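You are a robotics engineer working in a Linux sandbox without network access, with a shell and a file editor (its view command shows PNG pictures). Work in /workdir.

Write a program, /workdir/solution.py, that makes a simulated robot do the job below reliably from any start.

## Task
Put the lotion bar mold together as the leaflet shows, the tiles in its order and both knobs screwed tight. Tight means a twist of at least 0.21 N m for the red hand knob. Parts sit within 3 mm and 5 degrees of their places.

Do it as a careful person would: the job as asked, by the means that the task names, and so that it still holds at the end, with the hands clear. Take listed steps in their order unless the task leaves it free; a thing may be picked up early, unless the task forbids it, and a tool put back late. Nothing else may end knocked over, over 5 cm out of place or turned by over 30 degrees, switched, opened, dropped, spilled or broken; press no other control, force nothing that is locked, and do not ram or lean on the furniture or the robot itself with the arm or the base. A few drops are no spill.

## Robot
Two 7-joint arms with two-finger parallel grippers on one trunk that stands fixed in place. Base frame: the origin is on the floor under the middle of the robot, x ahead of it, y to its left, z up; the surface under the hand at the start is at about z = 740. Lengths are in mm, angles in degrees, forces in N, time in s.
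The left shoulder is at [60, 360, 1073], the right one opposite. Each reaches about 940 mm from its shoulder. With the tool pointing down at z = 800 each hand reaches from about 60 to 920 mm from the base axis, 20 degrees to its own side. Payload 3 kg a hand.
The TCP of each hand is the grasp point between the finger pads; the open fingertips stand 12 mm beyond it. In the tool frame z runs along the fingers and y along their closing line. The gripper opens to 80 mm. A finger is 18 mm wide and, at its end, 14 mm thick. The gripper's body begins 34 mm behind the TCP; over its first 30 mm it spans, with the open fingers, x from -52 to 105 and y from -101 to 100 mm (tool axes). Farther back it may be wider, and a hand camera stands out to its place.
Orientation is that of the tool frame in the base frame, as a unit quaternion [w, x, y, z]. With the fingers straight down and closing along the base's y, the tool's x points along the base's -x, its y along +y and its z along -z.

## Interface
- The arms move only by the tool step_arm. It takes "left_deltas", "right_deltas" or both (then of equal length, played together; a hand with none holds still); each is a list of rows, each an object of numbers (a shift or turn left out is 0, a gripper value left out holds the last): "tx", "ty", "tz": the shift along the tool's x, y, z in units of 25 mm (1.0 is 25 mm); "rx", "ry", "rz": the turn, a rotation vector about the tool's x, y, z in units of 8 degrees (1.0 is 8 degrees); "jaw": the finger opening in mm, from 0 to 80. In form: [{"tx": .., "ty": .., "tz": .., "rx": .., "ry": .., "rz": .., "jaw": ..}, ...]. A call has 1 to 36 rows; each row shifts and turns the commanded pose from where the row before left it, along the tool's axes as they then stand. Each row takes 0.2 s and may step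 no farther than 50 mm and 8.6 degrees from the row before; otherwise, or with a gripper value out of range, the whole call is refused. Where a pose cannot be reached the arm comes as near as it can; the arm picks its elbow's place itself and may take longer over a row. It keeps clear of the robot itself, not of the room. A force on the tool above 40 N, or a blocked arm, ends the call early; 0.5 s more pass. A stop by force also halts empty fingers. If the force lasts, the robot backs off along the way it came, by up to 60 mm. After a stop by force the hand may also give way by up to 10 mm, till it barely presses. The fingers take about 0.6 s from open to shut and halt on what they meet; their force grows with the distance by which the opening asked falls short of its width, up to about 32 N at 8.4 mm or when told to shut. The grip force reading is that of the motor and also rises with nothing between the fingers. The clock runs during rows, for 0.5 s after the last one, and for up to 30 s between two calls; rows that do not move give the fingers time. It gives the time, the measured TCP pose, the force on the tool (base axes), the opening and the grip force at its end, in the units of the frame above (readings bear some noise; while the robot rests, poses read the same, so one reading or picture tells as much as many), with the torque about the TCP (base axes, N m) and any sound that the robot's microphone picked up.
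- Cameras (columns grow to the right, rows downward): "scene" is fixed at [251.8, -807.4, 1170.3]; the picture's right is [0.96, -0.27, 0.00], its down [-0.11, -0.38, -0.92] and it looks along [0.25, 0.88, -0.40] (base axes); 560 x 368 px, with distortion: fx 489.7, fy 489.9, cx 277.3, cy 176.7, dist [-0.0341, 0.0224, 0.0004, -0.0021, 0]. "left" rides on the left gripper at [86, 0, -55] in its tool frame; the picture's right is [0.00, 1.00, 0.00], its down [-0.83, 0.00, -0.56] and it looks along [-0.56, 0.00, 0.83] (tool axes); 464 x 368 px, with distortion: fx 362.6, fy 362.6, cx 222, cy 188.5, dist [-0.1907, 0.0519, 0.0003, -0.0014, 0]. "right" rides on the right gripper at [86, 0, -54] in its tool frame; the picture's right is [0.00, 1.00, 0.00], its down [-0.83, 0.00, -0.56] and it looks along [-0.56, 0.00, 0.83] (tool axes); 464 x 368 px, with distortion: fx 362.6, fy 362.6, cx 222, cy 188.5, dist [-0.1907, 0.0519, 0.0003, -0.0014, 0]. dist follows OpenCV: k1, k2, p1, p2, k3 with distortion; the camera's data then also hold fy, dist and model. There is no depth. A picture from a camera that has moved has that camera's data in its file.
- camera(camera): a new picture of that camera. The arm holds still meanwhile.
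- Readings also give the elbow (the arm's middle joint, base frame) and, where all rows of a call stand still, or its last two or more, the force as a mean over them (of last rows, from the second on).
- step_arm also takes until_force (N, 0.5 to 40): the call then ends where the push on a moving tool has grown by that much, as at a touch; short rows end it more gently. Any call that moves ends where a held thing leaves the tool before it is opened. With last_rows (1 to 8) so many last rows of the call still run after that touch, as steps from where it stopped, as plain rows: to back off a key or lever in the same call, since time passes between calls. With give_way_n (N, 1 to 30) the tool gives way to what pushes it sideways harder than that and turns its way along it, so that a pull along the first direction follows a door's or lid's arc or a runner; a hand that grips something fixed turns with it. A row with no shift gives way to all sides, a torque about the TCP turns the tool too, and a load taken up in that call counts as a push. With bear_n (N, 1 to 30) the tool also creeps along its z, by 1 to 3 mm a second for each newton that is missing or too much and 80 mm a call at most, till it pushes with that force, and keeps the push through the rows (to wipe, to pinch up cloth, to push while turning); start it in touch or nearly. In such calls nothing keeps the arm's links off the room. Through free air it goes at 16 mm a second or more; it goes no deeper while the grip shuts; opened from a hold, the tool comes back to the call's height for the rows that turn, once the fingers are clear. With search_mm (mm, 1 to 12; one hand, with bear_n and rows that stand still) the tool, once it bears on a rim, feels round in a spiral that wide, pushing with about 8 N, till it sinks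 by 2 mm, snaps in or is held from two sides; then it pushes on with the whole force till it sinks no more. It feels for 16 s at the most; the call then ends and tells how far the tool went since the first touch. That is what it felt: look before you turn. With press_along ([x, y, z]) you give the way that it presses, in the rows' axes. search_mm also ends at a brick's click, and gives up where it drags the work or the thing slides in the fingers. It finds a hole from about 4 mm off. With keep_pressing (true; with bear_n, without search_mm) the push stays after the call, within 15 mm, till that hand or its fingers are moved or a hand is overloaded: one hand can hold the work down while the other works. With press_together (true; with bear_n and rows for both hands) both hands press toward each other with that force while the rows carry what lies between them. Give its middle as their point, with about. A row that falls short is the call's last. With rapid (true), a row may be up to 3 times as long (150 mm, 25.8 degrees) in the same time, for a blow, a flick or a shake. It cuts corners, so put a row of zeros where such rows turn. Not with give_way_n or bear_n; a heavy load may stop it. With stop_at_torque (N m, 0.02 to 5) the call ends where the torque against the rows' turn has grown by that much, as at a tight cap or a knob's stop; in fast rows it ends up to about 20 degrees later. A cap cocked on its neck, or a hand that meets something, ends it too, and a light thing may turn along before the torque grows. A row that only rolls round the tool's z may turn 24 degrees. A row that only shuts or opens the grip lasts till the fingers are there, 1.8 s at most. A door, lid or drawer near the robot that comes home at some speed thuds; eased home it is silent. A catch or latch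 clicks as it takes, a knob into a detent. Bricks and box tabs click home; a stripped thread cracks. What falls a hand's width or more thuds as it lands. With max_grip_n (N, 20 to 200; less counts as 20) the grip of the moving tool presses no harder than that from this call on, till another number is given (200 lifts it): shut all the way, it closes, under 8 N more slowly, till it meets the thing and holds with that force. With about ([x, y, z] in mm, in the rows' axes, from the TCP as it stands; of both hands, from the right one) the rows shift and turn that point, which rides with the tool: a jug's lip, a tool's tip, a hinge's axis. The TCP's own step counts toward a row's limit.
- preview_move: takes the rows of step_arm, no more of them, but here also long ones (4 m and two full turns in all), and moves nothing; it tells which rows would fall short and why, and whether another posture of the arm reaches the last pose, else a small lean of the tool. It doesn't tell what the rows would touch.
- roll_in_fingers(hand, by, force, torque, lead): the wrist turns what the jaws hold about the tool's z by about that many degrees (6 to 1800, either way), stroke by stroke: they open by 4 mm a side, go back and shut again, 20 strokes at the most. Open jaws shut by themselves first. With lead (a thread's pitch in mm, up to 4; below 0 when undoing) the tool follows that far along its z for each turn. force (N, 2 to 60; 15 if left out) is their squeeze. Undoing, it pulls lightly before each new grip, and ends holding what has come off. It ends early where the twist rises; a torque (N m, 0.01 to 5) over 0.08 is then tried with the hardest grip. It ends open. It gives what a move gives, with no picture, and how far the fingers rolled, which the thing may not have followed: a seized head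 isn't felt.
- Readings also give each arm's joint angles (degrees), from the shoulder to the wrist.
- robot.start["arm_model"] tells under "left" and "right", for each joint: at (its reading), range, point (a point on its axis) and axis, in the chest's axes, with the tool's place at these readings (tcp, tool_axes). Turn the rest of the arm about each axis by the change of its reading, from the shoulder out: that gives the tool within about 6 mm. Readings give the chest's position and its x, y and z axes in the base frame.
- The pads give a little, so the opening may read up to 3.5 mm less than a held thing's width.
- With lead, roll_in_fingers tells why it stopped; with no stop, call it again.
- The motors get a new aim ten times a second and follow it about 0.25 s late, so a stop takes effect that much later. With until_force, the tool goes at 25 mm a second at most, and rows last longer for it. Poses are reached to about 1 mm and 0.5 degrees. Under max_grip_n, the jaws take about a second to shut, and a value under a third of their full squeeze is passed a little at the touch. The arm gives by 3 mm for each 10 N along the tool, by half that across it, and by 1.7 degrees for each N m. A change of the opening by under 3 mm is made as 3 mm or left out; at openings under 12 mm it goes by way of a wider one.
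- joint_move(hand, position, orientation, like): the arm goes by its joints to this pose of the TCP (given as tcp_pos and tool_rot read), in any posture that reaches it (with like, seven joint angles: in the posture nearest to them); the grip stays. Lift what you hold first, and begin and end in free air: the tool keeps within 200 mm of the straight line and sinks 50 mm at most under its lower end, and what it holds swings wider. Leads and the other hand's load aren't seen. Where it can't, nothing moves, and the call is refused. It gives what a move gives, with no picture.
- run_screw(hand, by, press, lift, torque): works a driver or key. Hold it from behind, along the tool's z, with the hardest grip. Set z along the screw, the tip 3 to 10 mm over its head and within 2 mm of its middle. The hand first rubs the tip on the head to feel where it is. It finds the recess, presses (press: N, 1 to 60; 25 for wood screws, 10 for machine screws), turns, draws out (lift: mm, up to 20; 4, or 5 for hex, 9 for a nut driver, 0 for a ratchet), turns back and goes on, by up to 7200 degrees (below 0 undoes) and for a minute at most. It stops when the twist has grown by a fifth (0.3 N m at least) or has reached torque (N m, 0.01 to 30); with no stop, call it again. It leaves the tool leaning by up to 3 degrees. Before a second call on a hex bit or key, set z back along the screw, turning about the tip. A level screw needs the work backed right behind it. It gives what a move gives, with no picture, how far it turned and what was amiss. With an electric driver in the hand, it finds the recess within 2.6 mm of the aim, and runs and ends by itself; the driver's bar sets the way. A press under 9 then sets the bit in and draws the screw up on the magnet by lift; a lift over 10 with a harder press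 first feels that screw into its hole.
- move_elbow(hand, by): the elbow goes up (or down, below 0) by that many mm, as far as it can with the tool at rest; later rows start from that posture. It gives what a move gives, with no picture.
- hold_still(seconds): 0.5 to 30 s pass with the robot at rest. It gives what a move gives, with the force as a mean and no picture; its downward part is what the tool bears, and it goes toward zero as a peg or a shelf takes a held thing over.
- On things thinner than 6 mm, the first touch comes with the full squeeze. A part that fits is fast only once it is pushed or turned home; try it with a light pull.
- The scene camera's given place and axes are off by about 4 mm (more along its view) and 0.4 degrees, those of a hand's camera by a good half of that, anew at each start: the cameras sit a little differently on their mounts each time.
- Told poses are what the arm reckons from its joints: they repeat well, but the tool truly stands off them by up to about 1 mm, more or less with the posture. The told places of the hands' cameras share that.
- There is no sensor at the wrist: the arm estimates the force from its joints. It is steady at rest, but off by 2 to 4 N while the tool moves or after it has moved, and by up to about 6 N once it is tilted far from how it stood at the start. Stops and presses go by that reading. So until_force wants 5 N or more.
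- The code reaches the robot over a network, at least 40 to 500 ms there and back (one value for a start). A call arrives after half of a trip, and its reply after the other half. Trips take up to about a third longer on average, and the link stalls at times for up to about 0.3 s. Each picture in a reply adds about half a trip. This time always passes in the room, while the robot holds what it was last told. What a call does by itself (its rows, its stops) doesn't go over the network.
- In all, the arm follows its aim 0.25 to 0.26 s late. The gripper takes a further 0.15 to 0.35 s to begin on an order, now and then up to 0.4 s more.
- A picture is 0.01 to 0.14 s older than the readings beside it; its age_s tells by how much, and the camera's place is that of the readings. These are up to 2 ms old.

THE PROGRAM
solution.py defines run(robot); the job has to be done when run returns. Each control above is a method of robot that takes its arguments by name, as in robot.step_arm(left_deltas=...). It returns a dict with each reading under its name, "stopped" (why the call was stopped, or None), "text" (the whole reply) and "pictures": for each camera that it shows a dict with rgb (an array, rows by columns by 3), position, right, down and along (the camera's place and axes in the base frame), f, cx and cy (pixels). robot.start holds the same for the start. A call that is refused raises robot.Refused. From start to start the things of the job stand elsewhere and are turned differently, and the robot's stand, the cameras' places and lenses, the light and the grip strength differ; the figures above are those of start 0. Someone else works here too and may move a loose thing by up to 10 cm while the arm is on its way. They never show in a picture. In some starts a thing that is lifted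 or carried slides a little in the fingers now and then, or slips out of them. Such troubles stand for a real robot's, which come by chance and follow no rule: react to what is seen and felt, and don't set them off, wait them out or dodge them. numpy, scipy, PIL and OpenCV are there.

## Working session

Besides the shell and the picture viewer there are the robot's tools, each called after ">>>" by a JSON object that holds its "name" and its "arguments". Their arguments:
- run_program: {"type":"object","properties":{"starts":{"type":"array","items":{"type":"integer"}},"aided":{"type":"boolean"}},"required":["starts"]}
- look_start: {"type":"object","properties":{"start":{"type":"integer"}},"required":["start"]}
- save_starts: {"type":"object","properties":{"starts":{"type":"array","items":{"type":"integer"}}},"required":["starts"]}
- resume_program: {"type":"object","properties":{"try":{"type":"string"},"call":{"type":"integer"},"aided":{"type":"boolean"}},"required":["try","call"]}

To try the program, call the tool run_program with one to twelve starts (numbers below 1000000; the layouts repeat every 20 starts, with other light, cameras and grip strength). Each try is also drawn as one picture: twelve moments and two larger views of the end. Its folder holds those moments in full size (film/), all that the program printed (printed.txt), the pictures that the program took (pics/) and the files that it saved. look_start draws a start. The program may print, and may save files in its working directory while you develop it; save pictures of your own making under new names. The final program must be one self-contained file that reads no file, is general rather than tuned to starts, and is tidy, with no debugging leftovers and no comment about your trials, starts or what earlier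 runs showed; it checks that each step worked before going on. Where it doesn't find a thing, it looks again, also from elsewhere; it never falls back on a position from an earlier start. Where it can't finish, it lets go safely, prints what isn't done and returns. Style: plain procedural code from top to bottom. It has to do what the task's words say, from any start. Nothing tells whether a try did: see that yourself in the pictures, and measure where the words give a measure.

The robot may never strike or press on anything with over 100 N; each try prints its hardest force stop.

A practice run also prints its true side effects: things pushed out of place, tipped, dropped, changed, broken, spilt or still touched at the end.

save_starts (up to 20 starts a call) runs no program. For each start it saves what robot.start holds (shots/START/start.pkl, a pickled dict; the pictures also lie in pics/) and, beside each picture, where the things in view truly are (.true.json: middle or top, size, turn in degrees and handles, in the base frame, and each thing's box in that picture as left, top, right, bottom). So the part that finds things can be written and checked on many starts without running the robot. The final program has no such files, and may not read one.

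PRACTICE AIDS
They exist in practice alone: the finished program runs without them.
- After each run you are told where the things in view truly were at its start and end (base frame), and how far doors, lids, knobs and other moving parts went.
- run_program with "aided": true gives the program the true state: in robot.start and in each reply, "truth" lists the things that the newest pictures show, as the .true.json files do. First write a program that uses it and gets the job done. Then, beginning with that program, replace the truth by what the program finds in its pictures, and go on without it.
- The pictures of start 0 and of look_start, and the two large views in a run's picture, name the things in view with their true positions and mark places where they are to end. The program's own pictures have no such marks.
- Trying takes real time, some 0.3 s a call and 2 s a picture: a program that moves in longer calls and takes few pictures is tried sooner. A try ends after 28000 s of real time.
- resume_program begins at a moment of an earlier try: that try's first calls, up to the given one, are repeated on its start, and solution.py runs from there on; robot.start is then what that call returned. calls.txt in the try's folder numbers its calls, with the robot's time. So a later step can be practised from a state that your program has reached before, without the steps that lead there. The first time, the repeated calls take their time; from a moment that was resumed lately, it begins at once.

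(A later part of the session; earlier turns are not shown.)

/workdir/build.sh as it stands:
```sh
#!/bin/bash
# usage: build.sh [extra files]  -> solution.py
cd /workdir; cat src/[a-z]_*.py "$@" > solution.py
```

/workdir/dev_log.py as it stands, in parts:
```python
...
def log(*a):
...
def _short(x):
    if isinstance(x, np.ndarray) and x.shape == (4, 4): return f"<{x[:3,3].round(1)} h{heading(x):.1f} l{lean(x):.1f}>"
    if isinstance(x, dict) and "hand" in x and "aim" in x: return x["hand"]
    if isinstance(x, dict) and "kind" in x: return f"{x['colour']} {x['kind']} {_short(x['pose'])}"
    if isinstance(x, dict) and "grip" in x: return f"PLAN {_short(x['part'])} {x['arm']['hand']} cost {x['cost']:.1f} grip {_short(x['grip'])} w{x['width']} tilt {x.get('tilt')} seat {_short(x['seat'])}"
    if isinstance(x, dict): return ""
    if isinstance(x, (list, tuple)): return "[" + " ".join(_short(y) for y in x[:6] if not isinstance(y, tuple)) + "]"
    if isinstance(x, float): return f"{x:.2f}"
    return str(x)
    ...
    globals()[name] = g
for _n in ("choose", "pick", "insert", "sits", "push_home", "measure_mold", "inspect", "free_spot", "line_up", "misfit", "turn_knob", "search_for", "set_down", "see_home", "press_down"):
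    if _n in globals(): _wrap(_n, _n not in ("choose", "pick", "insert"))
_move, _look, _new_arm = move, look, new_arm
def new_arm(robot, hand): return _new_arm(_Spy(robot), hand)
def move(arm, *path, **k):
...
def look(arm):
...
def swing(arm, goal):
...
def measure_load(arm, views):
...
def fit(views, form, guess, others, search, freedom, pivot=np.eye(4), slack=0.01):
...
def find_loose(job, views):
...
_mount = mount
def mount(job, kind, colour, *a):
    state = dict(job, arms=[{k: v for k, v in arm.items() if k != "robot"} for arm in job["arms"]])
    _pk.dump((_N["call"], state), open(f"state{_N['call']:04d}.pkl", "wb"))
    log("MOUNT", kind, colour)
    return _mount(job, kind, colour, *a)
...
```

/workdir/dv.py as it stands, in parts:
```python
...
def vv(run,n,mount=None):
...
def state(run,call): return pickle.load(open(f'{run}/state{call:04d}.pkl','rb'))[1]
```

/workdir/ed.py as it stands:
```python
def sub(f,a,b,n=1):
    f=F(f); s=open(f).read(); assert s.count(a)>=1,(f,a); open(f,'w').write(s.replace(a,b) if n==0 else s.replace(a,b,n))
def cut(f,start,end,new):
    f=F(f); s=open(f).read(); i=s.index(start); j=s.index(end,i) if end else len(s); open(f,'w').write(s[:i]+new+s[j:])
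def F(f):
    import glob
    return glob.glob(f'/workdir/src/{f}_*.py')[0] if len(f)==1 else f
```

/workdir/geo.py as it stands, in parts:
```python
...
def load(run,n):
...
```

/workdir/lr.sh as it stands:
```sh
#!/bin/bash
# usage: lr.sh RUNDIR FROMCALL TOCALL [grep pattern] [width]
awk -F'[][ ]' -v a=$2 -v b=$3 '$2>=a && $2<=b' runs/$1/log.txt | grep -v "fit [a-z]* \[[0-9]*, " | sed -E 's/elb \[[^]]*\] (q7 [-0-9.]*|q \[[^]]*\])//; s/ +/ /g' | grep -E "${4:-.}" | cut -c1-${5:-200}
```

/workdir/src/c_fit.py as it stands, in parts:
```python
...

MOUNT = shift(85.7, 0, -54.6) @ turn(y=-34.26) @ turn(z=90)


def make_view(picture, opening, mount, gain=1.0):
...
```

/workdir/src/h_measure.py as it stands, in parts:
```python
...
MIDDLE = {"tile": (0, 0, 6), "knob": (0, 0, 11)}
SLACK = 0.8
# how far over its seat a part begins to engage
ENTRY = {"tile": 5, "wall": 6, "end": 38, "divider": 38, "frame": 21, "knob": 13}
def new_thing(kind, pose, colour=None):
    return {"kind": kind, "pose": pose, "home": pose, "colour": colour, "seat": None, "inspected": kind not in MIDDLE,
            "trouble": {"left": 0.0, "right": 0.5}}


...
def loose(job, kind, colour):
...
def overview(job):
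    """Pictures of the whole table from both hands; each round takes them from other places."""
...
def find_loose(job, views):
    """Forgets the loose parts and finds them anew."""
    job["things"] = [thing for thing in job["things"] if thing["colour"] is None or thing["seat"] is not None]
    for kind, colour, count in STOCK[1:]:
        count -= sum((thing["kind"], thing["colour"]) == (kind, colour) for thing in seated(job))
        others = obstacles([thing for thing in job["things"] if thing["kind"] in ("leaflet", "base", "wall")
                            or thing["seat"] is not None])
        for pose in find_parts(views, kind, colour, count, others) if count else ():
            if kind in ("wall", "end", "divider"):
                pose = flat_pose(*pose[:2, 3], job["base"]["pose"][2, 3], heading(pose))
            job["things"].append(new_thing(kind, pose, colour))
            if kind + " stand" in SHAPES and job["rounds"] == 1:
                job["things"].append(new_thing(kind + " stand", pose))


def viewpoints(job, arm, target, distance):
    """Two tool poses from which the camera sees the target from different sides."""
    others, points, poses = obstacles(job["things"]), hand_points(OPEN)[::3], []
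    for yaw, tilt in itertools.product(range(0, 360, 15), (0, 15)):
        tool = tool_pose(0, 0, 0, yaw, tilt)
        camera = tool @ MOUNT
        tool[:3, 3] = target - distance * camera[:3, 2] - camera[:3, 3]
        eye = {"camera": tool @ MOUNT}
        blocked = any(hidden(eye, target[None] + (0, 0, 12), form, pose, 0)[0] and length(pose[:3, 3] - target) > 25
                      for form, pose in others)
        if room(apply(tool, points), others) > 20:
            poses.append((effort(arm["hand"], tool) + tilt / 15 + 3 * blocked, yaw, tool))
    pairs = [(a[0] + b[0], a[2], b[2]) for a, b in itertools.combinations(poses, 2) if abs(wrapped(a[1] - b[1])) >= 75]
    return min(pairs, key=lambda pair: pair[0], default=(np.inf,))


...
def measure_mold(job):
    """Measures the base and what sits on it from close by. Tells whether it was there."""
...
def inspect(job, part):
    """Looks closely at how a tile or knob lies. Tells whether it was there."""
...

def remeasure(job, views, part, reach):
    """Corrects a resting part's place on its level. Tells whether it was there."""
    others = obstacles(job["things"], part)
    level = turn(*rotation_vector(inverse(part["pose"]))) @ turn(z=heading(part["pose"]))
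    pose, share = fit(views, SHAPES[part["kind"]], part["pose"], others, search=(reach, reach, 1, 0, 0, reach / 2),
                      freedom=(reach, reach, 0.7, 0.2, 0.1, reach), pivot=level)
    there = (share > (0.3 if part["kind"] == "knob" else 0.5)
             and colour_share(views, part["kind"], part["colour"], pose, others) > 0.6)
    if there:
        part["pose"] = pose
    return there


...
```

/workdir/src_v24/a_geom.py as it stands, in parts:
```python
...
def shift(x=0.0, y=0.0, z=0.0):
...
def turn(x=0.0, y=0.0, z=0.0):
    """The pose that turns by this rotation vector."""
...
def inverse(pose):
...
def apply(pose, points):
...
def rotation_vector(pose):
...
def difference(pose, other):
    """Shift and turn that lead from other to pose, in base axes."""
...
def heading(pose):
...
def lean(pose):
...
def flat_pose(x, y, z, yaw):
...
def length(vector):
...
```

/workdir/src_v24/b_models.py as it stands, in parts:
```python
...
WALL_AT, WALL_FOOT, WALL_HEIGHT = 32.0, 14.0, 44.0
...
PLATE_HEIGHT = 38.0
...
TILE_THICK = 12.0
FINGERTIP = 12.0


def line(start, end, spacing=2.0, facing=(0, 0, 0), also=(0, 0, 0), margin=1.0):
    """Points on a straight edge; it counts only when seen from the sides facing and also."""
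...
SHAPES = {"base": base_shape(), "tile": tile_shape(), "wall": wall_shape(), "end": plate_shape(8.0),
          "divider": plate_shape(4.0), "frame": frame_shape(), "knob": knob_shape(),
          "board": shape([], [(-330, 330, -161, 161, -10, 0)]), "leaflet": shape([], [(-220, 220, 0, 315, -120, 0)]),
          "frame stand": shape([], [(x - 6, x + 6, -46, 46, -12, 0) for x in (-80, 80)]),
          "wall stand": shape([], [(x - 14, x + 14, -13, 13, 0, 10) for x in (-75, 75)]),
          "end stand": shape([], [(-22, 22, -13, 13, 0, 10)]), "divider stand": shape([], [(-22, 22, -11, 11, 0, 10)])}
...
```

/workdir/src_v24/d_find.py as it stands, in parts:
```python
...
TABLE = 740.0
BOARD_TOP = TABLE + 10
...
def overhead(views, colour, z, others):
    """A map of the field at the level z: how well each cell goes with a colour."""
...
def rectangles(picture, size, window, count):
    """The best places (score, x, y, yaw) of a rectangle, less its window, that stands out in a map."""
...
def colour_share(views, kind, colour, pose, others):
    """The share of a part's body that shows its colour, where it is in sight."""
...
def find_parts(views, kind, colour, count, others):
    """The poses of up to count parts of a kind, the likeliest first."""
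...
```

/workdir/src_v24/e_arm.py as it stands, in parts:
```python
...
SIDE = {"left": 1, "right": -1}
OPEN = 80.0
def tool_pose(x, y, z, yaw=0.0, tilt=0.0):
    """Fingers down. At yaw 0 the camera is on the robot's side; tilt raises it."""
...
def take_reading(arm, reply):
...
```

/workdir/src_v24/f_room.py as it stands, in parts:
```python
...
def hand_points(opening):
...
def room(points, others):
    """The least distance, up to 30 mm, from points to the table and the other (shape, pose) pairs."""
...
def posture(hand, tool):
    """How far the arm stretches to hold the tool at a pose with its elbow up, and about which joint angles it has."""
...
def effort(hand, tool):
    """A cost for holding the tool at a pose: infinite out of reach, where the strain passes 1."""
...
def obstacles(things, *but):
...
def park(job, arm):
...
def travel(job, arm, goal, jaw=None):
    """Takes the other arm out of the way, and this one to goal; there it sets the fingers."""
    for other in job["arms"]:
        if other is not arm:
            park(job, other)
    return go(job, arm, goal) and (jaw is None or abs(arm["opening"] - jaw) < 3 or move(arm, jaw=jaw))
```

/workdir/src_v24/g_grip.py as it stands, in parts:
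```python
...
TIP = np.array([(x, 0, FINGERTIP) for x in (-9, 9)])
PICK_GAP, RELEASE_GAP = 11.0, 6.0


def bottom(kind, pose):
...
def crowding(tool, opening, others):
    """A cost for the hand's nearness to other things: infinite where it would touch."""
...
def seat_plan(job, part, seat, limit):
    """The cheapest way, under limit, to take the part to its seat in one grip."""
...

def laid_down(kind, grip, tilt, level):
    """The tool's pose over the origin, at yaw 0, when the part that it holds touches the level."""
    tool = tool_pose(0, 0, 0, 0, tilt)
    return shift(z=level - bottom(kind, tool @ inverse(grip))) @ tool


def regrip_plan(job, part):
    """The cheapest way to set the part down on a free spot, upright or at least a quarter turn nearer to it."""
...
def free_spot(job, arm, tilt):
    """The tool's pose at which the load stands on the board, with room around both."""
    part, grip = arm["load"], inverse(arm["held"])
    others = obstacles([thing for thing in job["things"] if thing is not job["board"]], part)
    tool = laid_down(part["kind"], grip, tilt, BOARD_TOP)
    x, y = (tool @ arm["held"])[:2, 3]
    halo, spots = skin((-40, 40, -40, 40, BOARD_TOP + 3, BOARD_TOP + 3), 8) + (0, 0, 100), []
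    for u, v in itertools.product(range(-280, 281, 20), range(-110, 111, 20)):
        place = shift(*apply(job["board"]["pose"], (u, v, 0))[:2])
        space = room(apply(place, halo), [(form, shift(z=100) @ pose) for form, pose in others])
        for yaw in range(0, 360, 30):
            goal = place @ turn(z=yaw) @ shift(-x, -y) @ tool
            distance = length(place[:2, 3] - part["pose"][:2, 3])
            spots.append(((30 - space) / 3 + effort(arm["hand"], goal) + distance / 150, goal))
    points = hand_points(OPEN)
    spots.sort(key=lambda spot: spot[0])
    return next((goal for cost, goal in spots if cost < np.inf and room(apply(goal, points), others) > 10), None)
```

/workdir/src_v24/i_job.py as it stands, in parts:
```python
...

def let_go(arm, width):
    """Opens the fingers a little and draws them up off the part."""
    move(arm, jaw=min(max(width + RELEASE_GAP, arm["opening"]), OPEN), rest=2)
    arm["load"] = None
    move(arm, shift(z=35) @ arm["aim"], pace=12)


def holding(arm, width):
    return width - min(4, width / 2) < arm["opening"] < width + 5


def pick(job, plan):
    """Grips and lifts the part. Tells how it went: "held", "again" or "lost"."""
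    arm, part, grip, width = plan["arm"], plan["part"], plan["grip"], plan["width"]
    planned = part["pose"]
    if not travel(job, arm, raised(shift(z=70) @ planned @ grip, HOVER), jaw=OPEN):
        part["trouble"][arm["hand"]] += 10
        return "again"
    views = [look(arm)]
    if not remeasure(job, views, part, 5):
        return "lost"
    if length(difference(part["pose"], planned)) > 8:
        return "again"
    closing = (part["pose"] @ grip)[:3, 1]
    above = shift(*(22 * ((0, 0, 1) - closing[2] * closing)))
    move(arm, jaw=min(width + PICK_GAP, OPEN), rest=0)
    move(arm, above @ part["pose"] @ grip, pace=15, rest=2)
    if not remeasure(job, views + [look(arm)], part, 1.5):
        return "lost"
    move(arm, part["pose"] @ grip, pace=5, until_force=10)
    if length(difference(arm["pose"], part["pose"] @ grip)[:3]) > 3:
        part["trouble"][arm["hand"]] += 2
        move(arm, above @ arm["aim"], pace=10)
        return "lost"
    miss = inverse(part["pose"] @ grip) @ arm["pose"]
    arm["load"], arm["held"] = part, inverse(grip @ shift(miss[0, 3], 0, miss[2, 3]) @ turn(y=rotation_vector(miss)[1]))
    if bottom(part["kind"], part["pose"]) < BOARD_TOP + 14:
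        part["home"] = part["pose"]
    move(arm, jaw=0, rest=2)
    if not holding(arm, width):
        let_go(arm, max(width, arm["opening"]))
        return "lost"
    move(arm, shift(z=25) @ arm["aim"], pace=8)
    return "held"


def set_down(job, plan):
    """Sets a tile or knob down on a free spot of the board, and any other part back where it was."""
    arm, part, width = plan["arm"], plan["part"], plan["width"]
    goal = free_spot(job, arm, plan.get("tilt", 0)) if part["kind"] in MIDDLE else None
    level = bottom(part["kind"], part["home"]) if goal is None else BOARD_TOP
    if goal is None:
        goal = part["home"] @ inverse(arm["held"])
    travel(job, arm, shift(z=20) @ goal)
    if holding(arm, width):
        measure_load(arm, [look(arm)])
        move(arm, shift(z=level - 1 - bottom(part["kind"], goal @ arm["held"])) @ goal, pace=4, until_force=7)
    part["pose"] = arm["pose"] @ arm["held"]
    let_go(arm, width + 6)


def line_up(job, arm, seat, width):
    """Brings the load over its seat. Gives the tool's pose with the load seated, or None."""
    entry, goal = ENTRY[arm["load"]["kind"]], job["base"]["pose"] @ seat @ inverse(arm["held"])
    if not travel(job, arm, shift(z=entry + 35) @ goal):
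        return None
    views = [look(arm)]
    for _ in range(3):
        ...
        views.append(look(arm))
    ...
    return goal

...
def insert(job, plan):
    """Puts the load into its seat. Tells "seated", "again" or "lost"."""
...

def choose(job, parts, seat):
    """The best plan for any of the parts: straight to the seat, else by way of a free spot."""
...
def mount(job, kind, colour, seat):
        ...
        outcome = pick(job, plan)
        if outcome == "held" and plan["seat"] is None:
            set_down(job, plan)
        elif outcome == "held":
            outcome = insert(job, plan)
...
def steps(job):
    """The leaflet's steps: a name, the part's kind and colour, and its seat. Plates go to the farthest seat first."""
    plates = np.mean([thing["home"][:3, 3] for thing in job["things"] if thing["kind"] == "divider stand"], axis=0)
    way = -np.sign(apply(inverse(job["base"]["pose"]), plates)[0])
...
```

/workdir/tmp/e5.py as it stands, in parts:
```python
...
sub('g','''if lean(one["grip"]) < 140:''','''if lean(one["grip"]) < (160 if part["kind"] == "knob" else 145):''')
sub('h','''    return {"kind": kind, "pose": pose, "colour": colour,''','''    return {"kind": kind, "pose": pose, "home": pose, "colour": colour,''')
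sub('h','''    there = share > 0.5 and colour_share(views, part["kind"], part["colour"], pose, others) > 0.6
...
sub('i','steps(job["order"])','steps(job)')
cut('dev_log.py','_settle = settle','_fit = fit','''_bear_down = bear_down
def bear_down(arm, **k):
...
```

View /workdir/tmp/a.png

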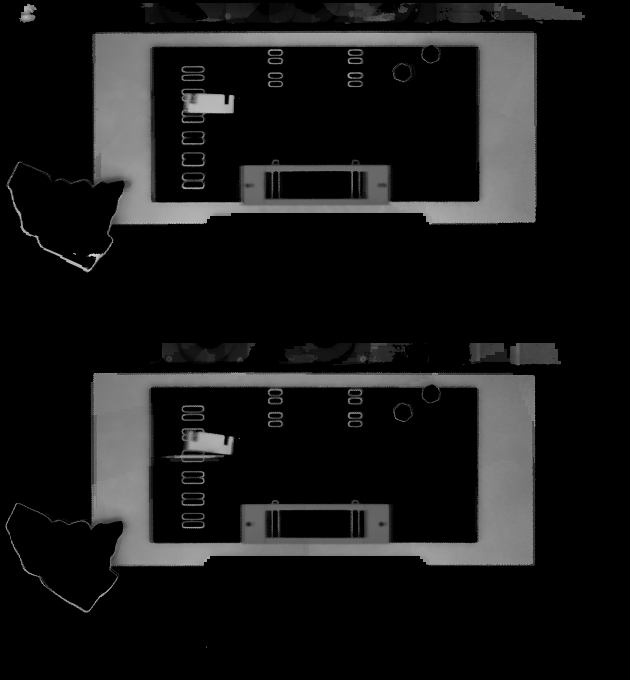

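```bash
cd /workdir && python - <<'E'
from ed import *
# ---- models / finding
sub('b','''FINGERTIP = 12.0
''','''FINGERTIP = 12.0
# length, thickness and height of the parts that stand on edge
PLATES = {"wall": (236, 8, WALL_HEIGHT), "end": (92, 8, PLATE_HEIGHT), "divider": (92, 4, PLATE_HEIGHT)}
''')
sub('h','''SLACK = 0.8
''','')
sub('c','''MOUNT = shift(85.7, 0, -54.6) @ turn(y=-34.26) @ turn(z=90)
''','''MOUNT = shift(85.7, 0, -54.6) @ turn(y=-34.26) @ turn(z=90)
SLACK = 0.8
''')
s=open(F('d')).read().rstrip('\n')
s+='''


def find_fallen(views, kind, colour, count, others):
    """The poses of up to count plates that lie or lean, the likeliest first."""
    (size, _, height), found = PLATES[kind], []
    for _, x, y, yaw in rectangles(overhead(views, colour, BOARD_TOP + 10, others), (size, height), (0, 0), count + 4):
        for flip, roll in itertools.product((0, 180), (60, 90, 120)):
            guess = flat_pose(x, y, BOARD_TOP + 8 + abs(roll - 90) / 5, yaw + flip) @ turn(x=roll) @ shift(z=-height / 2)
            pose, share = fit(views, SHAPES[kind], guess, others, (6, 12, 6, 0, 0, 900 / size), (5, 5, 5, 10, 10, 10),
                              shift(z=height / 2), SLACK)
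            if share > 0.58 and colour_share(views, kind, colour, pose, others) > 0.7:
                found.append((share, pose))
    kept = []
    for _, pose in sorted(found, key=lambda pair: -pair[0]):
        if all(length(apply(pose, (0, 0, height / 2)) - apply(other, (0, 0, height / 2))) > 20 for other in kept):
            kept.append(pose)
    return kept[:count]


'''
open(F('d'),'w').write(s)

sub('h','''"pose": pose, "home": pose, "colour"''','''"pose": pose, "colour"''')
cut('h','''        for pose in find_parts(views, kind, colour, count, others) if count else ():''','''def viewpoints''','''        poses = find_parts(views, kind, colour, count, others) if count else []
        if kind in PLATES:
            poses = [flat_pose(*pose[:2, 3], job["base"]["pose"][2, 3], heading(pose))
                     if abs(pose[2, 3] - BOARD_TOP) < 6 else pose for pose in poses]
        if kind + " stand" in SHAPES:
            stands = [thing["pose"] for thing in job["things"] if thing["kind"] == kind + " stand"]
            job["things"] += [new_thing(kind + " stand", pose) for pose in poses if len(stands) < count
                              and all(length(difference(pose, stand)[:2]) > 25 for stand in stands)]
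        if kind in PLATES and len(poses) < count:
            poses += find_fallen(views, kind, colour, count - len(poses), others + [(SHAPES[kind], pose) for pose in poses])
        job["things"] += [new_thing(kind, pose, colour) for pose in poses]


''')
cut('h','def remeasure','''    there = (share''','''def remeasure(job, views, part, reach):
    """Corrects a resting part's pose, as far as it is free to lie otherwise. Tells whether it was there."""
    others, tilt = obstacles(job["things"], part), 2 if lean(part["pose"]) > 2 else 0.15
    rise = 3.5 if tilt > 1 or part["kind"] in MIDDLE else 0.8
    level = turn(*rotation_vector(inverse(part["pose"]))) @ turn(z=heading(part["pose"]))
    pose, share = fit(views, SHAPES[part["kind"]], part["pose"], others, search=(reach, reach, rise, 0, 0, reach / 2),
                      freedom=(reach, reach, rise, tilt, tilt, reach), pivot=level, slack=SLACK)
''')

# ---- grips
sub('g','''def laid_down(''','''def hand_over_plan(job, part, seat):
    """The cheapest way to pinch a fallen plate by its edges near one end, for the other hand to take by its faces."""
    (_, thickness, height), others, plans = PLATES[part["kind"]], obstacles(job["things"], part), []
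    for end, (giver, taker), flip in itertools.product((1, -1), itertools.permutations(job["arms"]), (0, 180)):
        face, about = np.sign(part["pose"][2, 1]), turn(z=90 - 90 * end)
        grip = about @ shift(40, end * face * (FINGERTIP - thickness / 2 - 0.3), height / 2) @ turn(x=90 * end * face)
        take = about @ shift(-8, 0, height - 6) @ turn(y=-30) @ turn(x=180)
        shown = flat_pose(*HAND_OVER, 90 + 90 * end * face * SIDE[giver["hand"]]) @ about
        start, turned = part["pose"] @ grip, seat @ turn(z=flip)
        finish = job["base"]["pose"] @ turned @ take
        cost = (effort(giver["hand"], start) + crowding(start, height + PICK_GAP, others) + part["trouble"][giver["hand"]]
                + effort(taker["hand"], shown @ take) + effort(taker["hand"], finish) + crowding(finish, thickness + RELEASE_GAP, others))
        plans.append({"cost": cost, "arm": giver, "part": part, "grip": grip, "width": height, "seat": None,
                      "shown": shown @ grip, "then": {"arm": taker, "part": part, "grip": take, "width": thickness, "seat": turned}})
    best = min(plans, key=lambda plan: plan["cost"])
    return best if best["cost"] < np.inf else None


def laid_down(''')
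sub('g','''PICK_GAP, RELEASE_GAP = 11.0, 6.0
''','''PICK_GAP, RELEASE_GAP = 11.0, 6.0
HAND_OVER = (480, 0, TABLE + 260)
''')
sub('g','''    points = hand_points(OPEN)
    spots.sort(key=lambda spot: spot[0])
    return next((goal for cost, goal in spots if cost < np.inf and room(apply(goal, points), others) > 10), None)
''','''    points = np.vstack([hand_points(OPEN), apply(arm["held"], SHAPES[part["kind"]]["inner"])])
    spots.sort(key=lambda spot: spot[0])
    return next((goal for cost, goal in spots if cost < np.inf and room(apply(goal, points), others) > 9), None)


def vacant_stand(job, part):
    """The nearest stand for a part of this kind that no other part is in or on, or None."""
    def distance(one, other):
        return length(difference(one["pose"], other["pose"])[:2])
    rest = [thing for thing in job["things"] if thing["colour"] and thing is not part]
    stands = [thing for thing in job["things"] if thing["kind"] == part["kind"] + " stand"
              and all(distance(thing, other) > 40 for other in rest)]
    return min(stands, key=lambda stand: distance(stand, part), default=None)
''')

# ---- room
sub('f','''        if other is not arm:
            park''','''        if other is not arm and other["load"] is None:
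            park''')
sub('f','''"""Takes the other arm out of the way, and this one''','''"""Takes the other arm out of the way unless it holds something, and this one''')

# ---- job
cut('i','def let_go','def holding','''def let_go(arm, width, back=35):
    """Opens the fingers a little and draws them back off the part."""
    move(arm, jaw=min(max(width + RELEASE_GAP, arm["opening"]), OPEN), rest=2)
    arm["load"] = None
    move(arm, arm["aim"] @ shift(z=-back), pace=12)


''')
sub('i','''    if bottom(part["kind"], part["pose"]) < BOARD_TOP + 14:
        part["home"] = part["pose"]
''','''    stand = vacant_stand(job, part)
    if stand and length(difference(stand["pose"], part["pose"])[:3]) < 6:
        stand["pose"] = flat_pose(*part["pose"][:3, 3], heading(part["pose"]))
''')
sub('i','''        return "lost"
    move(arm, shift(z=25) @ arm["aim"], pace=8)
''','''        return "lost"
    for giver in job["arms"]:
        if giver is not arm and giver["load"]:
            let_go(giver, giver["opening"] + 6, back=80)
    move(arm, shift(z=25) @ arm["aim"], pace=8)
''')
cut('i','def set_down','def line_up','''def set_down(job, arm, width, tilt=0.0):
    """Sets the load down: in a stand if it is held so that it can go there, else on a free spot of the board."""
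    part = arm["load"]
    stand = vacant_stand(job, part) if lean(arm["held"]) > 140 else None
    if stand:
        goal = min((stand["pose"] @ turn(z=flip) @ inverse(arm["held"]) for flip in (0, 180)),
                   key=lambda tool: effort(arm["hand"], tool))
    else:
        goal = free_spot(job, arm, tilt)
    level = stand["pose"][2, 3] if stand else BOARD_TOP
    travel(job, arm, shift(z=20) @ goal)
    if holding(arm, width):
        measure_load(arm, [look(arm)])
        move(arm, shift(z=level - 1 - bottom(part["kind"], goal @ arm["held"])) @ goal, pace=4, until_force=7)
    part["pose"] = arm["pose"] @ arm["held"]
    let_go(arm, width + 6)


''')
sub('i','''    set_down(job, plan)
    measure_mold(job)''','''    set_down(job, arm, width)
    measure_mold(job)''')
cut('i','def choose','def mount','''def hand_over(job, plan):
    """Holds a plate upright in the air, and has the other hand take and insert it. Tells how it went, as insert does."""
    giver, part, then = plan["arm"], plan["part"], plan["then"]
    swing(giver, plan["shown"])
    for _ in range(3):
        if not holding(giver, plan["width"]) or length(difference(giver["pose"], plan["shown"])) > 10:
            break
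        part["pose"] = giver["pose"] @ giver["held"]
        swing(then["arm"], shift(z=120) @ part["pose"] @ then["grip"])
        if pick(job, then) == "held":
            return insert(job, then)
    park(job, then["arm"])
    swing(giver, tool_pose(*HAND_OVER))
    set_down(job, giver, plan["width"])
    return "lost"


def choose(job, parts, seat):
    """The best plan for any of the parts: straight to the seat, else by way of a free spot or of the other hand."""
    best = None
    for part in parts:
        best = seat_plan(job, part, seat, best["cost"] if best else 25) or best
    if parts[0]["kind"] in MIDDLE and (best is None or best["cost"] > 9):
        plans = filter(None, [best] + [regrip_plan(job, part) for part in parts])
        best = min(plans, key=lambda plan: plan["cost"] + 6 * (plan["seat"] is None), default=None)
    if parts[0]["kind"] in PLATES and best is None:
        plans = filter(None, [hand_over_plan(job, part, seat) for part in parts if lean(part["pose"]) > 45])
        best = min(plans, key=lambda plan: plan["cost"], default=None)
    return best


def search_for(job, part):
    """Looks for a tile or knob where it was last; failing that, and for any other part, all over the table."""
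    if part["kind"] in MIDDLE:
        part["pose"] = shift(z=BOARD_TOP - bottom(part["kind"], part["pose"])) @ part["pose"]
    if part["kind"] not in MIDDLE or not inspect(job, part):
        find_loose(job, overview(job))


''')
sub('i','''        if outcome == "held" and plan["seat"] is None:
            set_down(job, plan)
''','''        if outcome == "held" and "then" in plan:
            outcome = hand_over(job, plan)
        elif outcome == "held" and plan["seat"] is None:
            set_down(job, plan["arm"], plan["width"], plan["tilt"])
''')
sub('i','''thing["home"][:3, 3] for thing''','''thing["pose"][:3, 3] for thing''')
sub('dev_log.py','''"see_home", "press_down"):''','''"see_home", "press_down", "hand_over"):''')
sub('dev_log.py','''("choose", "pick", "insert"))''','''("choose", "pick", "insert", "hand_over"))''')
sub('dev_log.py','''{x['arm']['hand']} cost {x['cost']:.1f}''','''{x['arm']['hand']} cost {x.get('cost', 0):.1f}''')
E
cat > tmp/t4.py <<'E'
import sys; sys.path.insert(0,'/workdir')
from dv import *
r='runs/024_start68'; job=state(r,395); views=[vv(r,n) for n in range(113,123)]
t=time.time(); find_loose(job,views); print(time.time()-t)
for th in job['things']:
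    if th['seat'] is None: print(th['kind'],th['pose'][:3,3],round(heading(th['pose'])),round(lean(th['pose'])))
part=loose(job,'divider','pale')[0]
t=time.time(); p=choose(job,[part],flat_pose(60,0,20,90)); print(time.time()-t)
print(p['cost'],p['arm']['hand']); print(part['pose']@p['grip']); print(p['shown']); print(p['shown']@inverse(p['grip'])@p['then']['grip']); print(posture(p['arm']['hand'],p['shown']))
for hand in SIDE:
  for cam in (0,180):
    G=tool_pose(480,0,1000)@turn(x=90*SIDE[hand])@turn(z=cam); print(hand,G[:3,2],G[:3,0],posture(hand,G))
E
python tmp/t4.py
```

```text
11.472203016281128
leaflet [703.81  89.81 739.56] -90 60
board [510.  89. 750.] 90 0
frame stand [624.02  90.32 763.03] 90 0
wall stand [372.38  89.69 750.69] 90 0
wall stand [418.4   89.91 750.69] 90 0
end stand [ 405.85 -155.19  750.69] 90 0
end stand [ 620.82 -154.82  750.69] 90 0
divider stand [ 492.1  -154.99  750.69] 90 0
divider stand [ 577.75 -154.72  750.69] 90 0
divider stand [ 534.7  -154.77  750.69] 90 0
divider stand [ 448.82 -155.2   750.69] 90 0
frame [624.14  90.34 763.03] 90 0
divider [ 446.38 -119.39  763.14] 88 90
knob [367.25 320.29 748.41] 50 0
knob [404.02 264.49 749.55] 160 0
0.0789034366607666
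2.138828473438577 right
[[  -0.04   -1.     -0.    463.73]
 [  -0.98    0.04   -0.18 -157.72]
 [   0.18   -0.01   -0.98  780.02]
 [   0.      0.      0.      1.  ]]
[[  -1.    -0.    -0.   440. ]
 [   0.    -0.    -1.     9.7]
 [   0.    -1.     0.  1019. ]
 [   0.     0.     0.     1. ]]
[[  -0.87    0.     -0.5   488.  ]
 [   0.      1.      0.     -0.  ]
 [   0.5     0.     -0.87 1032.  ]
 [   0.      0.      0.      1.  ]]
(661.6187825085958, array([ 60.67,  48.54,   0.  ,  73.43, -47.74, 137.74,  50.46]))
left [ 0. -1. -0.] [-1.  0. -0.] (406.4317543029806, array([ 22.11,  11.12,   0.  , 138.74, 109.11,  79.08, -60.39]))
left [ 0. -1. -0.] [1. 0. 0.] (406.4317543029806, array([ 22.11,  11.12,   0.  , 138.74, 109.11,  79.08, 119.61]))
right [ 0.  1. -0.] [-1.  0. -0.] (406.4317543029806, array([ 22.11,  11.12,   0.  , 138.74, 109.11,  79.08, -60.39]))
right [ 0.  1. -0.] [1. 0. 0.] (406.4317543029806, array([ 22.11,  11.12,   0.  , 138.74, 109.11,  79.08, 119.61]))
```

```bash
cd /workdir && python - <<'E'
from ed import *
sub('g','90 + 90 * end * face * SIDE','90 - 90 * end * face * SIDE')
E
cat res.sh; ./res.sh runs/024_start68 395
```

```text
#!/bin/bash
# usage: res.sh runs/NNN_startS CALL [extra]: dev build that resumes from the saved state
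python - "$1" "$2" > tmp/state.py <<'P'
import sys,zlib,base64
print("_STATE =", repr(base64.b64encode(zlib.compress(open(f"{sys.argv[1]}/state{int(sys.argv[2]):04d}.pkl","rb").read())).decode()))
P
./build.sh dev_log.py tmp/state.py ${@:3}
```

>>> {"name": "resume_program", "arguments": {"try": "024_start68", "call": 395, "aided": true}}

```text
start 68: the program ran to its end; ended at 1396 s after 415 calls; force stops 0; side effects: none; picture: runs/026_start68/film.png
truly, at the start (base frame, mm): mold base middle [511.0, 90.0, 790.0], turned -90.0 degrees; honeycomb tile middle [487.0, 309.0, 756.0], turned -70.0 degrees; flower tile middle [641.0, 431.0, 753.0], turned 111.0 degrees; leaf tile middle [570.0, 315.0, 756.0], turned -13.0 degrees; star tile middle [402.0, 414.0, 756.0], turned 40.0 degrees; stripe tile middle [522.0, 478.0, 746.0], turned -68.0 degrees; long mold wall middle [373.0, 90.0, 772.0], turned -90.0 degrees; long mold wall middle [419.0, 90.0, 772.0], turned -90.0 degrees; mold end middle [621.0, -155.0, 769.0], turned 0.0 degrees; mold divider middle [578.0, -155.0, 769.0], turned 0.0 degrees; mold divider middle [535.0, -155.0, 769.0], turned 0.0 degrees; mold divider middle [492.0, -155.0, 769.0], turned 0.0 degrees; mold divider middle [449.0, -155.0, 769.0], turned 0.0 degrees; mold end middle [406.0, -155.0, 769.0], turned 0.0 degrees; clamp frame middle [625.0, 90.0, 766.0], turned -90.0 degrees; red hand knob middle [405.0, 265.0, 760.0], turned 162.0 degrees
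truly, at the end (base frame, mm): mold base middle [508.0, 88.0, 790.0], turned -90.0 degrees; honeycomb tile middle [509.0, 168.0, 776.0], turned -91.0 degrees; flower tile middle [509.0, 128.0, 776.0], turned 89.0 degrees; leaf tile middle [508.0, 88.0, 776.0], turned -91.0 degrees; star tile middle [508.0, 49.0, 776.0], turned -90.0 degrees; stripe tile middle [508.0, 8.0, 776.0], turned -90.0 degrees; long mold wall middle [541.0, 88.0, 786.0], turned -90.0 degrees; long mold wall middle [477.0, 88.0, 786.0], turned -90.0 degrees; mold end middle [509.0, 190.0, 789.0], turned 90.0 degrees; mold divider middle [509.0, 148.0, 789.0], turned 90.0 degrees; mold divider middle [509.0, 108.0, 789.0], turned 90.0 degrees; mold divider middle [508.0, 68.0, 789.0], turned -90.0 degrees; mold divider middle [400.0, -90.0, 752.0], turned 116.0 degrees; mold end middle [508.0, -14.0, 789.0], turned -90.0 degrees; clamp frame middle [625.0, 90.0, 766.0], turned -90.0 degrees; red hand knob middle [405.0, 265.0, 760.0], turned 162.0 degrees
Not done: divider gave up
```

```bash
cd /workdir; python ev.py runs/026_start68; ./lr.sh 026_start68 429 470 "" 210 | head -70
```

```text
== runs/026_start68 Not done: divider gave up
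   [395] divider pale: survey@430v9(4) plan(r c2.5 t90 w38.0) REFUSED joint_move it_found_no_way@441v11 setdown@447 survey@483v22(4) plan(r c3.5 t90 w38.0) REFUSED joint_move it_found_no_way@494v24 setdown@500 survey@536v35(4) plan(r c4.1 t90 w38.0) REFUSED joint_move it_found_no_way@547v37 setdown@553 survey@589v48(4) plan(r c3.4 t90 w38.0) REFUSED joint_move it_found_no_way@600v50 setdown@606 survey@642v61(4) plan(r c4.6 t90 w38.0) REFUSED joint_move it_found_no_way@653v63 setdown@659 survey@695v74(4) plan(r c3.7 t90 w38.0) REFUSED joint_move it_found_no_way@706v76 setdown@712 survey@748v87(4) plan(r c3.5 t90 w38.0) REFUSED joint_move it_found_no_way@759v89 setdown@765 survey@801v100(4)
[429 751s] move r [ 510.2 -245.6 1060. ] miss [ 0.08 -0.85 -0.14 0.08 0.03 0.06] F [ 0.1 -0.7 0.4] w 80.0 {} 
[430 751s] look 9
[430 751s] FOUND dark frame [624 90 763]; pale divider [ 446 -119 763]; red knob [405 264 749]; red knob [367 321 746]
[430 751s] CHOOSE -> PLAN pale divider <[ 446.3 -119.3 763.3] h87.5 l89.8> right cost 2.5 grip <[-40. 9.7 19. ] h180.0 l90.0> w38.0 tilt None seat None (0.1s)
[431 765s] swing r [ 463.6 -157.5 960. ] miss [-0.26 0.63 0.36 -0.17 -0.14 -0.05] q [ 24 -4 5 140 -12 50 -50]
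[432 767s] move r [ 463.6 -157.5 850.4] miss [-0.36 -0.27 -0.63 0.32 0.03 0.18] F [-0.1 -1.3 1.4] w 80.0 {} 
[433 767s] look 10
[433 767s] fit divider [10] [-0.34 -0.65 0.09 -0.07 0.35 -0.31] 0.86
[434 769s] move r [ 463.5 -157.6 850.1] miss [-0.18 -0.04 -0.12 0.16 0.02 0.09] F [-0.1 -1.2 1.4] w 49.0 {'jaw': 49.0, 'rest': 0} 
[435 771s] move r [ 463.9 -157.8 802. ] miss [ 0.09 -0.11 0.14 0.14 0.04 -0.1 ] F [-0.4 -0.3 0.9] w 49.0 {'pace': 15, 'rest': 2} 
[436 771s] look 11
[437 774s] move r [ 463.9 -157.6 780. ] miss [ 0.54 -0.17 0.08 -0.35 0.21 -0.21] F [0. 0.3 0.9] w 49.0 {'pace': 5, 'until_force': 10} 
[438 775s] move r [ 464.2 -157.7 780. ] miss [ 0.37 -0.08 0.04 -0.18 0.1 -0.11] F [0.1 0.3 1.1] w 36.4 {'jaw': 0, 'rest': 2} 
[439 777s] move r [ 464.4 -157.7 805. ] miss [-0.42 0.26 -0.28 -0.09 0.05 -0.05] F [-0.8 -1.3 -0.3] w 36.4 {'pace': 8} 
[439 777s] PICK -> held (0.2s)
[440 779s] move r [ 464.2 -157.6 960. ] miss [-0.71 -0.67 -0.14 -0.13 -0.04 0.14] F [ 0.8 -1.8 -0.4] w 36.4 {'rest': 0} 
[441 779s] EVENT REFUSED joint_move it_found_no_way_there;_nothing_moved
[441 779s] swing r [ 520. -9.7 1019. ] miss [ -56.53 -148.58 -59.14 -76.77 65.08 -79.39] q [ 28 -4 2 140 -13 50 -50]
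[442 782s] swing r [ 480. 0. 1000.] miss [-0.13 0.22 0.16 0.11 0.34 0.34] q [ 34 6 7 122 0 52 41]
[442 782s] FREE_SPOT right 0.00 -> <[359.8 -90. 761.8] h180.0 l180.0> (0.9s)
[443 786s] move r [359.8 -90. 781.8] miss [ 0.49 -0.58 -0.53 -0.11 -0.23 -0.34] F [-0.3 -0.7 1.3] w 36.4 {} 
[444 786s] look 12
[444 786s] fit divider [12] [ 0.03 0.03 -0. -0. 0. -0. ] 0.55
[444 786s] fit divider [12] [ 0.01 0.06 -0. -0. 0. -0. ] 0.55
[444 786s] fit divider [12] [ 0.05 -0.27 0. -0. 0. -0.38] 0.6
[445 789s] move r [359.8 -90. 760.7] miss [ 0.59 0.52 2.81 -0.11 -0.23 -0.34] F [-1.1 -1.4 2.4] w 36.4 {'pace': 4, 'until_force': 7} NOT
[446 790s] move r [360.4 -89.5 763.6] miss [0. 0. 0. 0. 0. 0.] F [-0.3 -1.4 1.3] w 50.4 {'jaw': 50.0, 'rest': 2} 
[447 792s] move r [360.2 -89.4 798.6] miss [-0.06 -0.17 0.3 0. 0. 0. ] F [ 0.5 -1.5 -1.1] w 50.4 {'pace': 12} 
[447 792s] SET_DOWN right 38.00 -> None (1.0s)
[447 792s] HAND_OVER -> lost (1.0s)
[448 794s] move r [360.2 -89.5 960. ] miss [ 0.17 -0.49 1.16 0. 0. 0. ] F [-0.1 -0.7 0.5] w 50.4 {'rest': 0} 
[449 796s] swing r [ 400. -380. 1060.] miss [-0.13 -0.28 0.46 -0.11 -0.23 -0.23] q [ -3 -37 0 155 0 62 -3]
[450 797s] move r [ 400. -380. 1060.] miss [ 0.27 -0.28 -0.34 0.11 0.23 0.11] F [ 0. -0.6 0.1] w 50.4 {} 
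[451 799s] swing l [ 469.7 270.4 1110. ] miss [ 0.26 0.14 0.2 -0.11 0.05 -0.24] q [ 5 -8 2 120 12 94 24]
[452 801s] move l [ 469.7 270.4 1110. ] miss [-0.24 0.04 -0.1 -0.19 0.07 0.39] F [-1. 1.6 0.3] w 80.0 {} 
[453 801s] look 13
[454 803s] swing l [ 569.7 400.4 1110. ] miss [ 0.36 0.34 0.1 -0.22 -0.08 0.15] q [ -2 10 -5 97 7 100 12]
[455 804s] move l [ 569.7 400.4 1110. ] miss [-0.04 -0.26 -0.4 0.37 -0.09 -0.34] F [-0.1 0.1 0.8] w 80.0 {} 
[456 804s] look 14
[457 807s] swing l [ 569.7 140.4 1110. ] miss [-0.34 -1.16 0.1 0.25 0.12 -0.21] q [17 14 0 93 16 96 35]
[458 808s] move l [ 569.7 140.4 1110. ] miss [ 0.36 0.94 -0.1 0.06 0.08 -0.04] F [0.5 1.4 1.1] w 80.0 {} 
[459 808s] look 15
[460 810s] swing l [ 599.7 110.4 1060. ] miss [ 0.06 -0.36 0.4 0.06 0.02 0.1 ] q [ 22 11 1 106 3 68 42]
[461 812s] move l [ 599.7 110.4 1060. ] miss [ 0.06 -0.06 -0.9 0.06 0.02 0.1 ] F [-0.6 1.1 0.6] w 80.0 {} 
[462 812s] look 16
[463 814s] swing l [ 599.7 360.4 1060. ] miss [-0.54 1.04 -0.3 -0.03 -0.12 0.1 ] q [ 8 2 -9 117 2 66 18]
[464 815s] move l [ 599.7 360.4 1060. ] miss [ 0.36 -0.96 -0.2 0.08 -0.1 0.1 ] F [1.1 0.8 1.5] w 80.0 {} 
[465 815s] look 17
[466 818s] swing l [ 400. 380. 1060.] miss [-0.36 -0.04 -0.6 -0. 0.11 0.11] q [ -3 -37 0 155 0 62 -3]
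[467 819s] move l [ 400. 380. 1060.] miss [-0.06 -0.14 -0.3 -0. 0.11 0.23] F [1.2 0.4 1.7] w 80.0 {} 
[468 822s] swing r [ 469.7 -129.6 1110. ] miss [-0.11 0.4 0.16 -0.1 -0.17 0.13] q [ 24 3 4 106 3 98 8]
[469 823s] move r [ 469.7 -129.6 1110. ] miss [-0.21 0.1 0.26 -0.01 -0.16 -0.01] F [ 1. -2.5 1. ] w 50.4 {} 
[470 825s] move r [ 469.6 -129.5 1110.1] miss [-0.01 0.05 0.03 0.02 0.41 -0.03] F [ 1. -1.9 1.2] w 80.0 {'jaw': 80.0} 
```

```bash
cd /workdir && grep "swing r \[ *[45][0-9.]* *-\?9.7" runs/026_start68/log.txt | cut -c1-200; python - <<'E'
import pickle
s=pickle.load(open('/workdir/shots/0/start.pkl','rb'))
print([j['range'] for j in (s['arm_model']['right']['joints'] if 'joints' in s['arm_model']['right'] else s['arm_model']['right'])])
E
cat > x_hands.py <<'E'

def run(robot):
    job = {"arms": [new_arm(robot, hand) for hand in SIDE], "things": [], "rounds": 0}
    L, R = job["arms"]; rb = L["robot"]
    def jm(arm, goal, **k):
        x, y, z, w = Rotation.from_matrix(goal[:3, :3]).as_quat().tolist()
        try:
            take_reading(arm, rb._r.joint_move(hand=arm["hand"], position=(goal[:3, 3] - arm["offset"]).tolist(), orientation=[w, x, y, z], **k))
            arm["aim"] = arm["pose"]; return str(np.round(arm["joints"]).astype(int))
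        except rb.Refused as e: return "refused"
    park(job, L); park(job, R)
    for cam, x in ((0, 440), (180, 520)):
        G = tool_pose(x, -10, 1019) @ turn(x=-90) @ turn(z=cam)
        for S in (tool_pose(464, -157, 960, 90), tool_pose(464, -157, 1020, 0), tool_pose(400, -380, 1060), tool_pose(450, -200, 1060)):
            for like in (None, posture("right", G)[1].tolist(), [0, 12, 23, 138, 107, 75, -62 + cam]):
                swing(R, S)
                log("TRY", cam, S[:3, 3], like and np.round(like), jm(R, G, **({"like": like} if like else {})))
                if R["pose"][2, 2] > -0.5: log("   back", jm(R, tool_pose(400, -380, 1060), like=posture("right", tool_pose(400, -380, 1060))[1].tolist()))
E
./build.sh dev_log.py x_hands.py
```

```text
[441 779s]  swing r [ 520.    -9.7 1019. ] miss [ -56.53 -148.58  -59.14  -76.77   65.08  -79.39] q [ 28  -4   2 140 -13  50 -50]
[468 822s]  swing r [ 469.7 -129.6 1110. ] miss [-0.11  0.4   0.16 -0.1  -0.17  0.13] q [ 24   3   4 106   3  98   8]
[472 827s]  swing r [ 569.7 -259.6 1110. ] miss [-0.01  0.8   0.06  0.01 -0.15  0.1 ] q [ 15  12  -3  95  -3 101  -7]
[475 832s]  swing r [ 569.7    0.4 1110. ] miss [-0.01 -0.1  -0.94 -0.16  0.19  0.13] q [ 32  36   1  59   6 113  14]
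[478 836s]  swing r [ 599.7   30.4 1060. ] miss [ 0.59 -0.2  -0.54  0.17  0.03  0.09] q [35 25  0 85  1 75 15]
[481 839s]  swing r [ 599.7 -219.6 1060. ] miss [-0.21 -0.5   0.16 -0.05 -0.    0.1 ] q [ 21   5  -7 113   0  67  -5]
[494 870s]  swing r [ 520.    -9.7 1019. ] miss [-159.03  -79.78  -58.54    1.53 -124.2   130.05] q [ 39 -14   3 151  -1  44  42]
[547 961s]  swing r [ 520.    -9.7 1019. ] miss [-159.13  -80.08  -58.14   -1.4   124.02 -130.12] q [ 38 -14   4 151  -1  45  42]
[600 1050s]  swing r [ 520.    -9.7 1019. ] miss [-160.83  -82.28  -58.94   -0.38  128.15 -125.36] q [ 42 -15   0 154   1  40  40]
[653 1138s]  swing r [ 520.    -9.7 1019. ] miss [-161.33  -79.88  -58.84    0.51  125.67 -127.96] q [ 39 -15   3 153  -1  42  43]
[706 1225s]  swing r [ 520.    -9.7 1019. ] miss [-162.23  -79.98  -59.64   -0.76 -128.43  125.89] q [ 42 -15   0 154   1  40  42]
[759 1310s]  swing r [ 520.    -9.7 1019. ] miss [-160.13  -81.48  -58.54   -1.01  127.39 -124.86] q [ 40 -15   2 154   2  40  39]Traceback (most recent call last):
  File "<stdin>", line 3, in <module>
TypeError: string indices must be integers, not 'str'
```

>>> {"name": "run_program", "arguments": {"starts": [68], "aided": true}}

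```text
start 68: the program ran to its end; ended at 275 s after 76 calls; force stops 0; side effects: none; picture: runs/027_start68/film.png
truly, at the start (base frame, mm): mold base middle [511.0, 90.0, 790.0], turned -90.0 degrees; honeycomb tile middle [487.0, 309.0, 756.0], turned -70.0 degrees; flower tile middle [641.0, 431.0, 753.0], turned 111.0 degrees; leaf tile middle [570.0, 315.0, 756.0], turned -13.0 degrees; star tile middle [402.0, 414.0, 756.0], turned 40.0 degrees; stripe tile middle [522.0, 478.0, 746.0], turned -68.0 degrees; long mold wall middle [373.0, 90.0, 772.0], turned -90.0 degrees; long mold wall middle [419.0, 90.0, 772.0], turned -90.0 degrees; mold end middle [621.0, -155.0, 769.0], turned 0.0 degrees; mold divider middle [578.0, -155.0, 769.0], turned 0.0 degrees; mold divider middle [535.0, -155.0, 769.0], turned 0.0 degrees; mold divider middle [492.0, -155.0, 769.0], turned 0.0 degrees; mold divider middle [449.0, -155.0, 769.0], turned 0.0 degrees; mold end middle [406.0, -155.0, 769.0], turned 0.0 degrees; clamp frame middle [625.0, 90.0, 766.0], turned -90.0 degrees; red hand knob middle [405.0, 265.0, 760.0], turned 162.0 degrees
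truly, at the end (base frame, mm): mold base middle [511.0, 90.0, 790.0], turned -90.0 degrees; honeycomb tile middle [487.0, 309.0, 756.0], turned -70.0 degrees; flower tile middle [641.0, 431.0, 753.0], turned 111.0 degrees; leaf tile middle [570.0, 315.0, 756.0], turned -13.0 degrees; star tile middle [402.0, 414.0, 756.0], turned 40.0 degrees; stripe tile middle [522.0, 478.0, 746.0], turned -68.0 degrees; long mold wall middle [373.0, 90.0, 772.0], turned -90.0 degrees; long mold wall middle [419.0, 90.0, 772.0], turned -90.0 degrees; mold end middle [621.0, -155.0, 769.0], turned 0.0 degrees; mold divider middle [578.0, -155.0, 769.0], turned 0.0 degrees; mold divider middle [535.0, -155.0, 769.0], turned 0.0 degrees; mold divider middle [492.0, -155.0, 769.0], turned 0.0 degrees; mold divider middle [449.0, -155.0, 769.0], turned 0.0 degrees; mold end middle [406.0, -155.0, 769.0], turned 0.0 degrees; clamp frame middle [625.0, 90.0, 766.0], turned -90.0 degrees; red hand knob middle [405.0, 265.0, 760.0], turned 162.0 degrees
```

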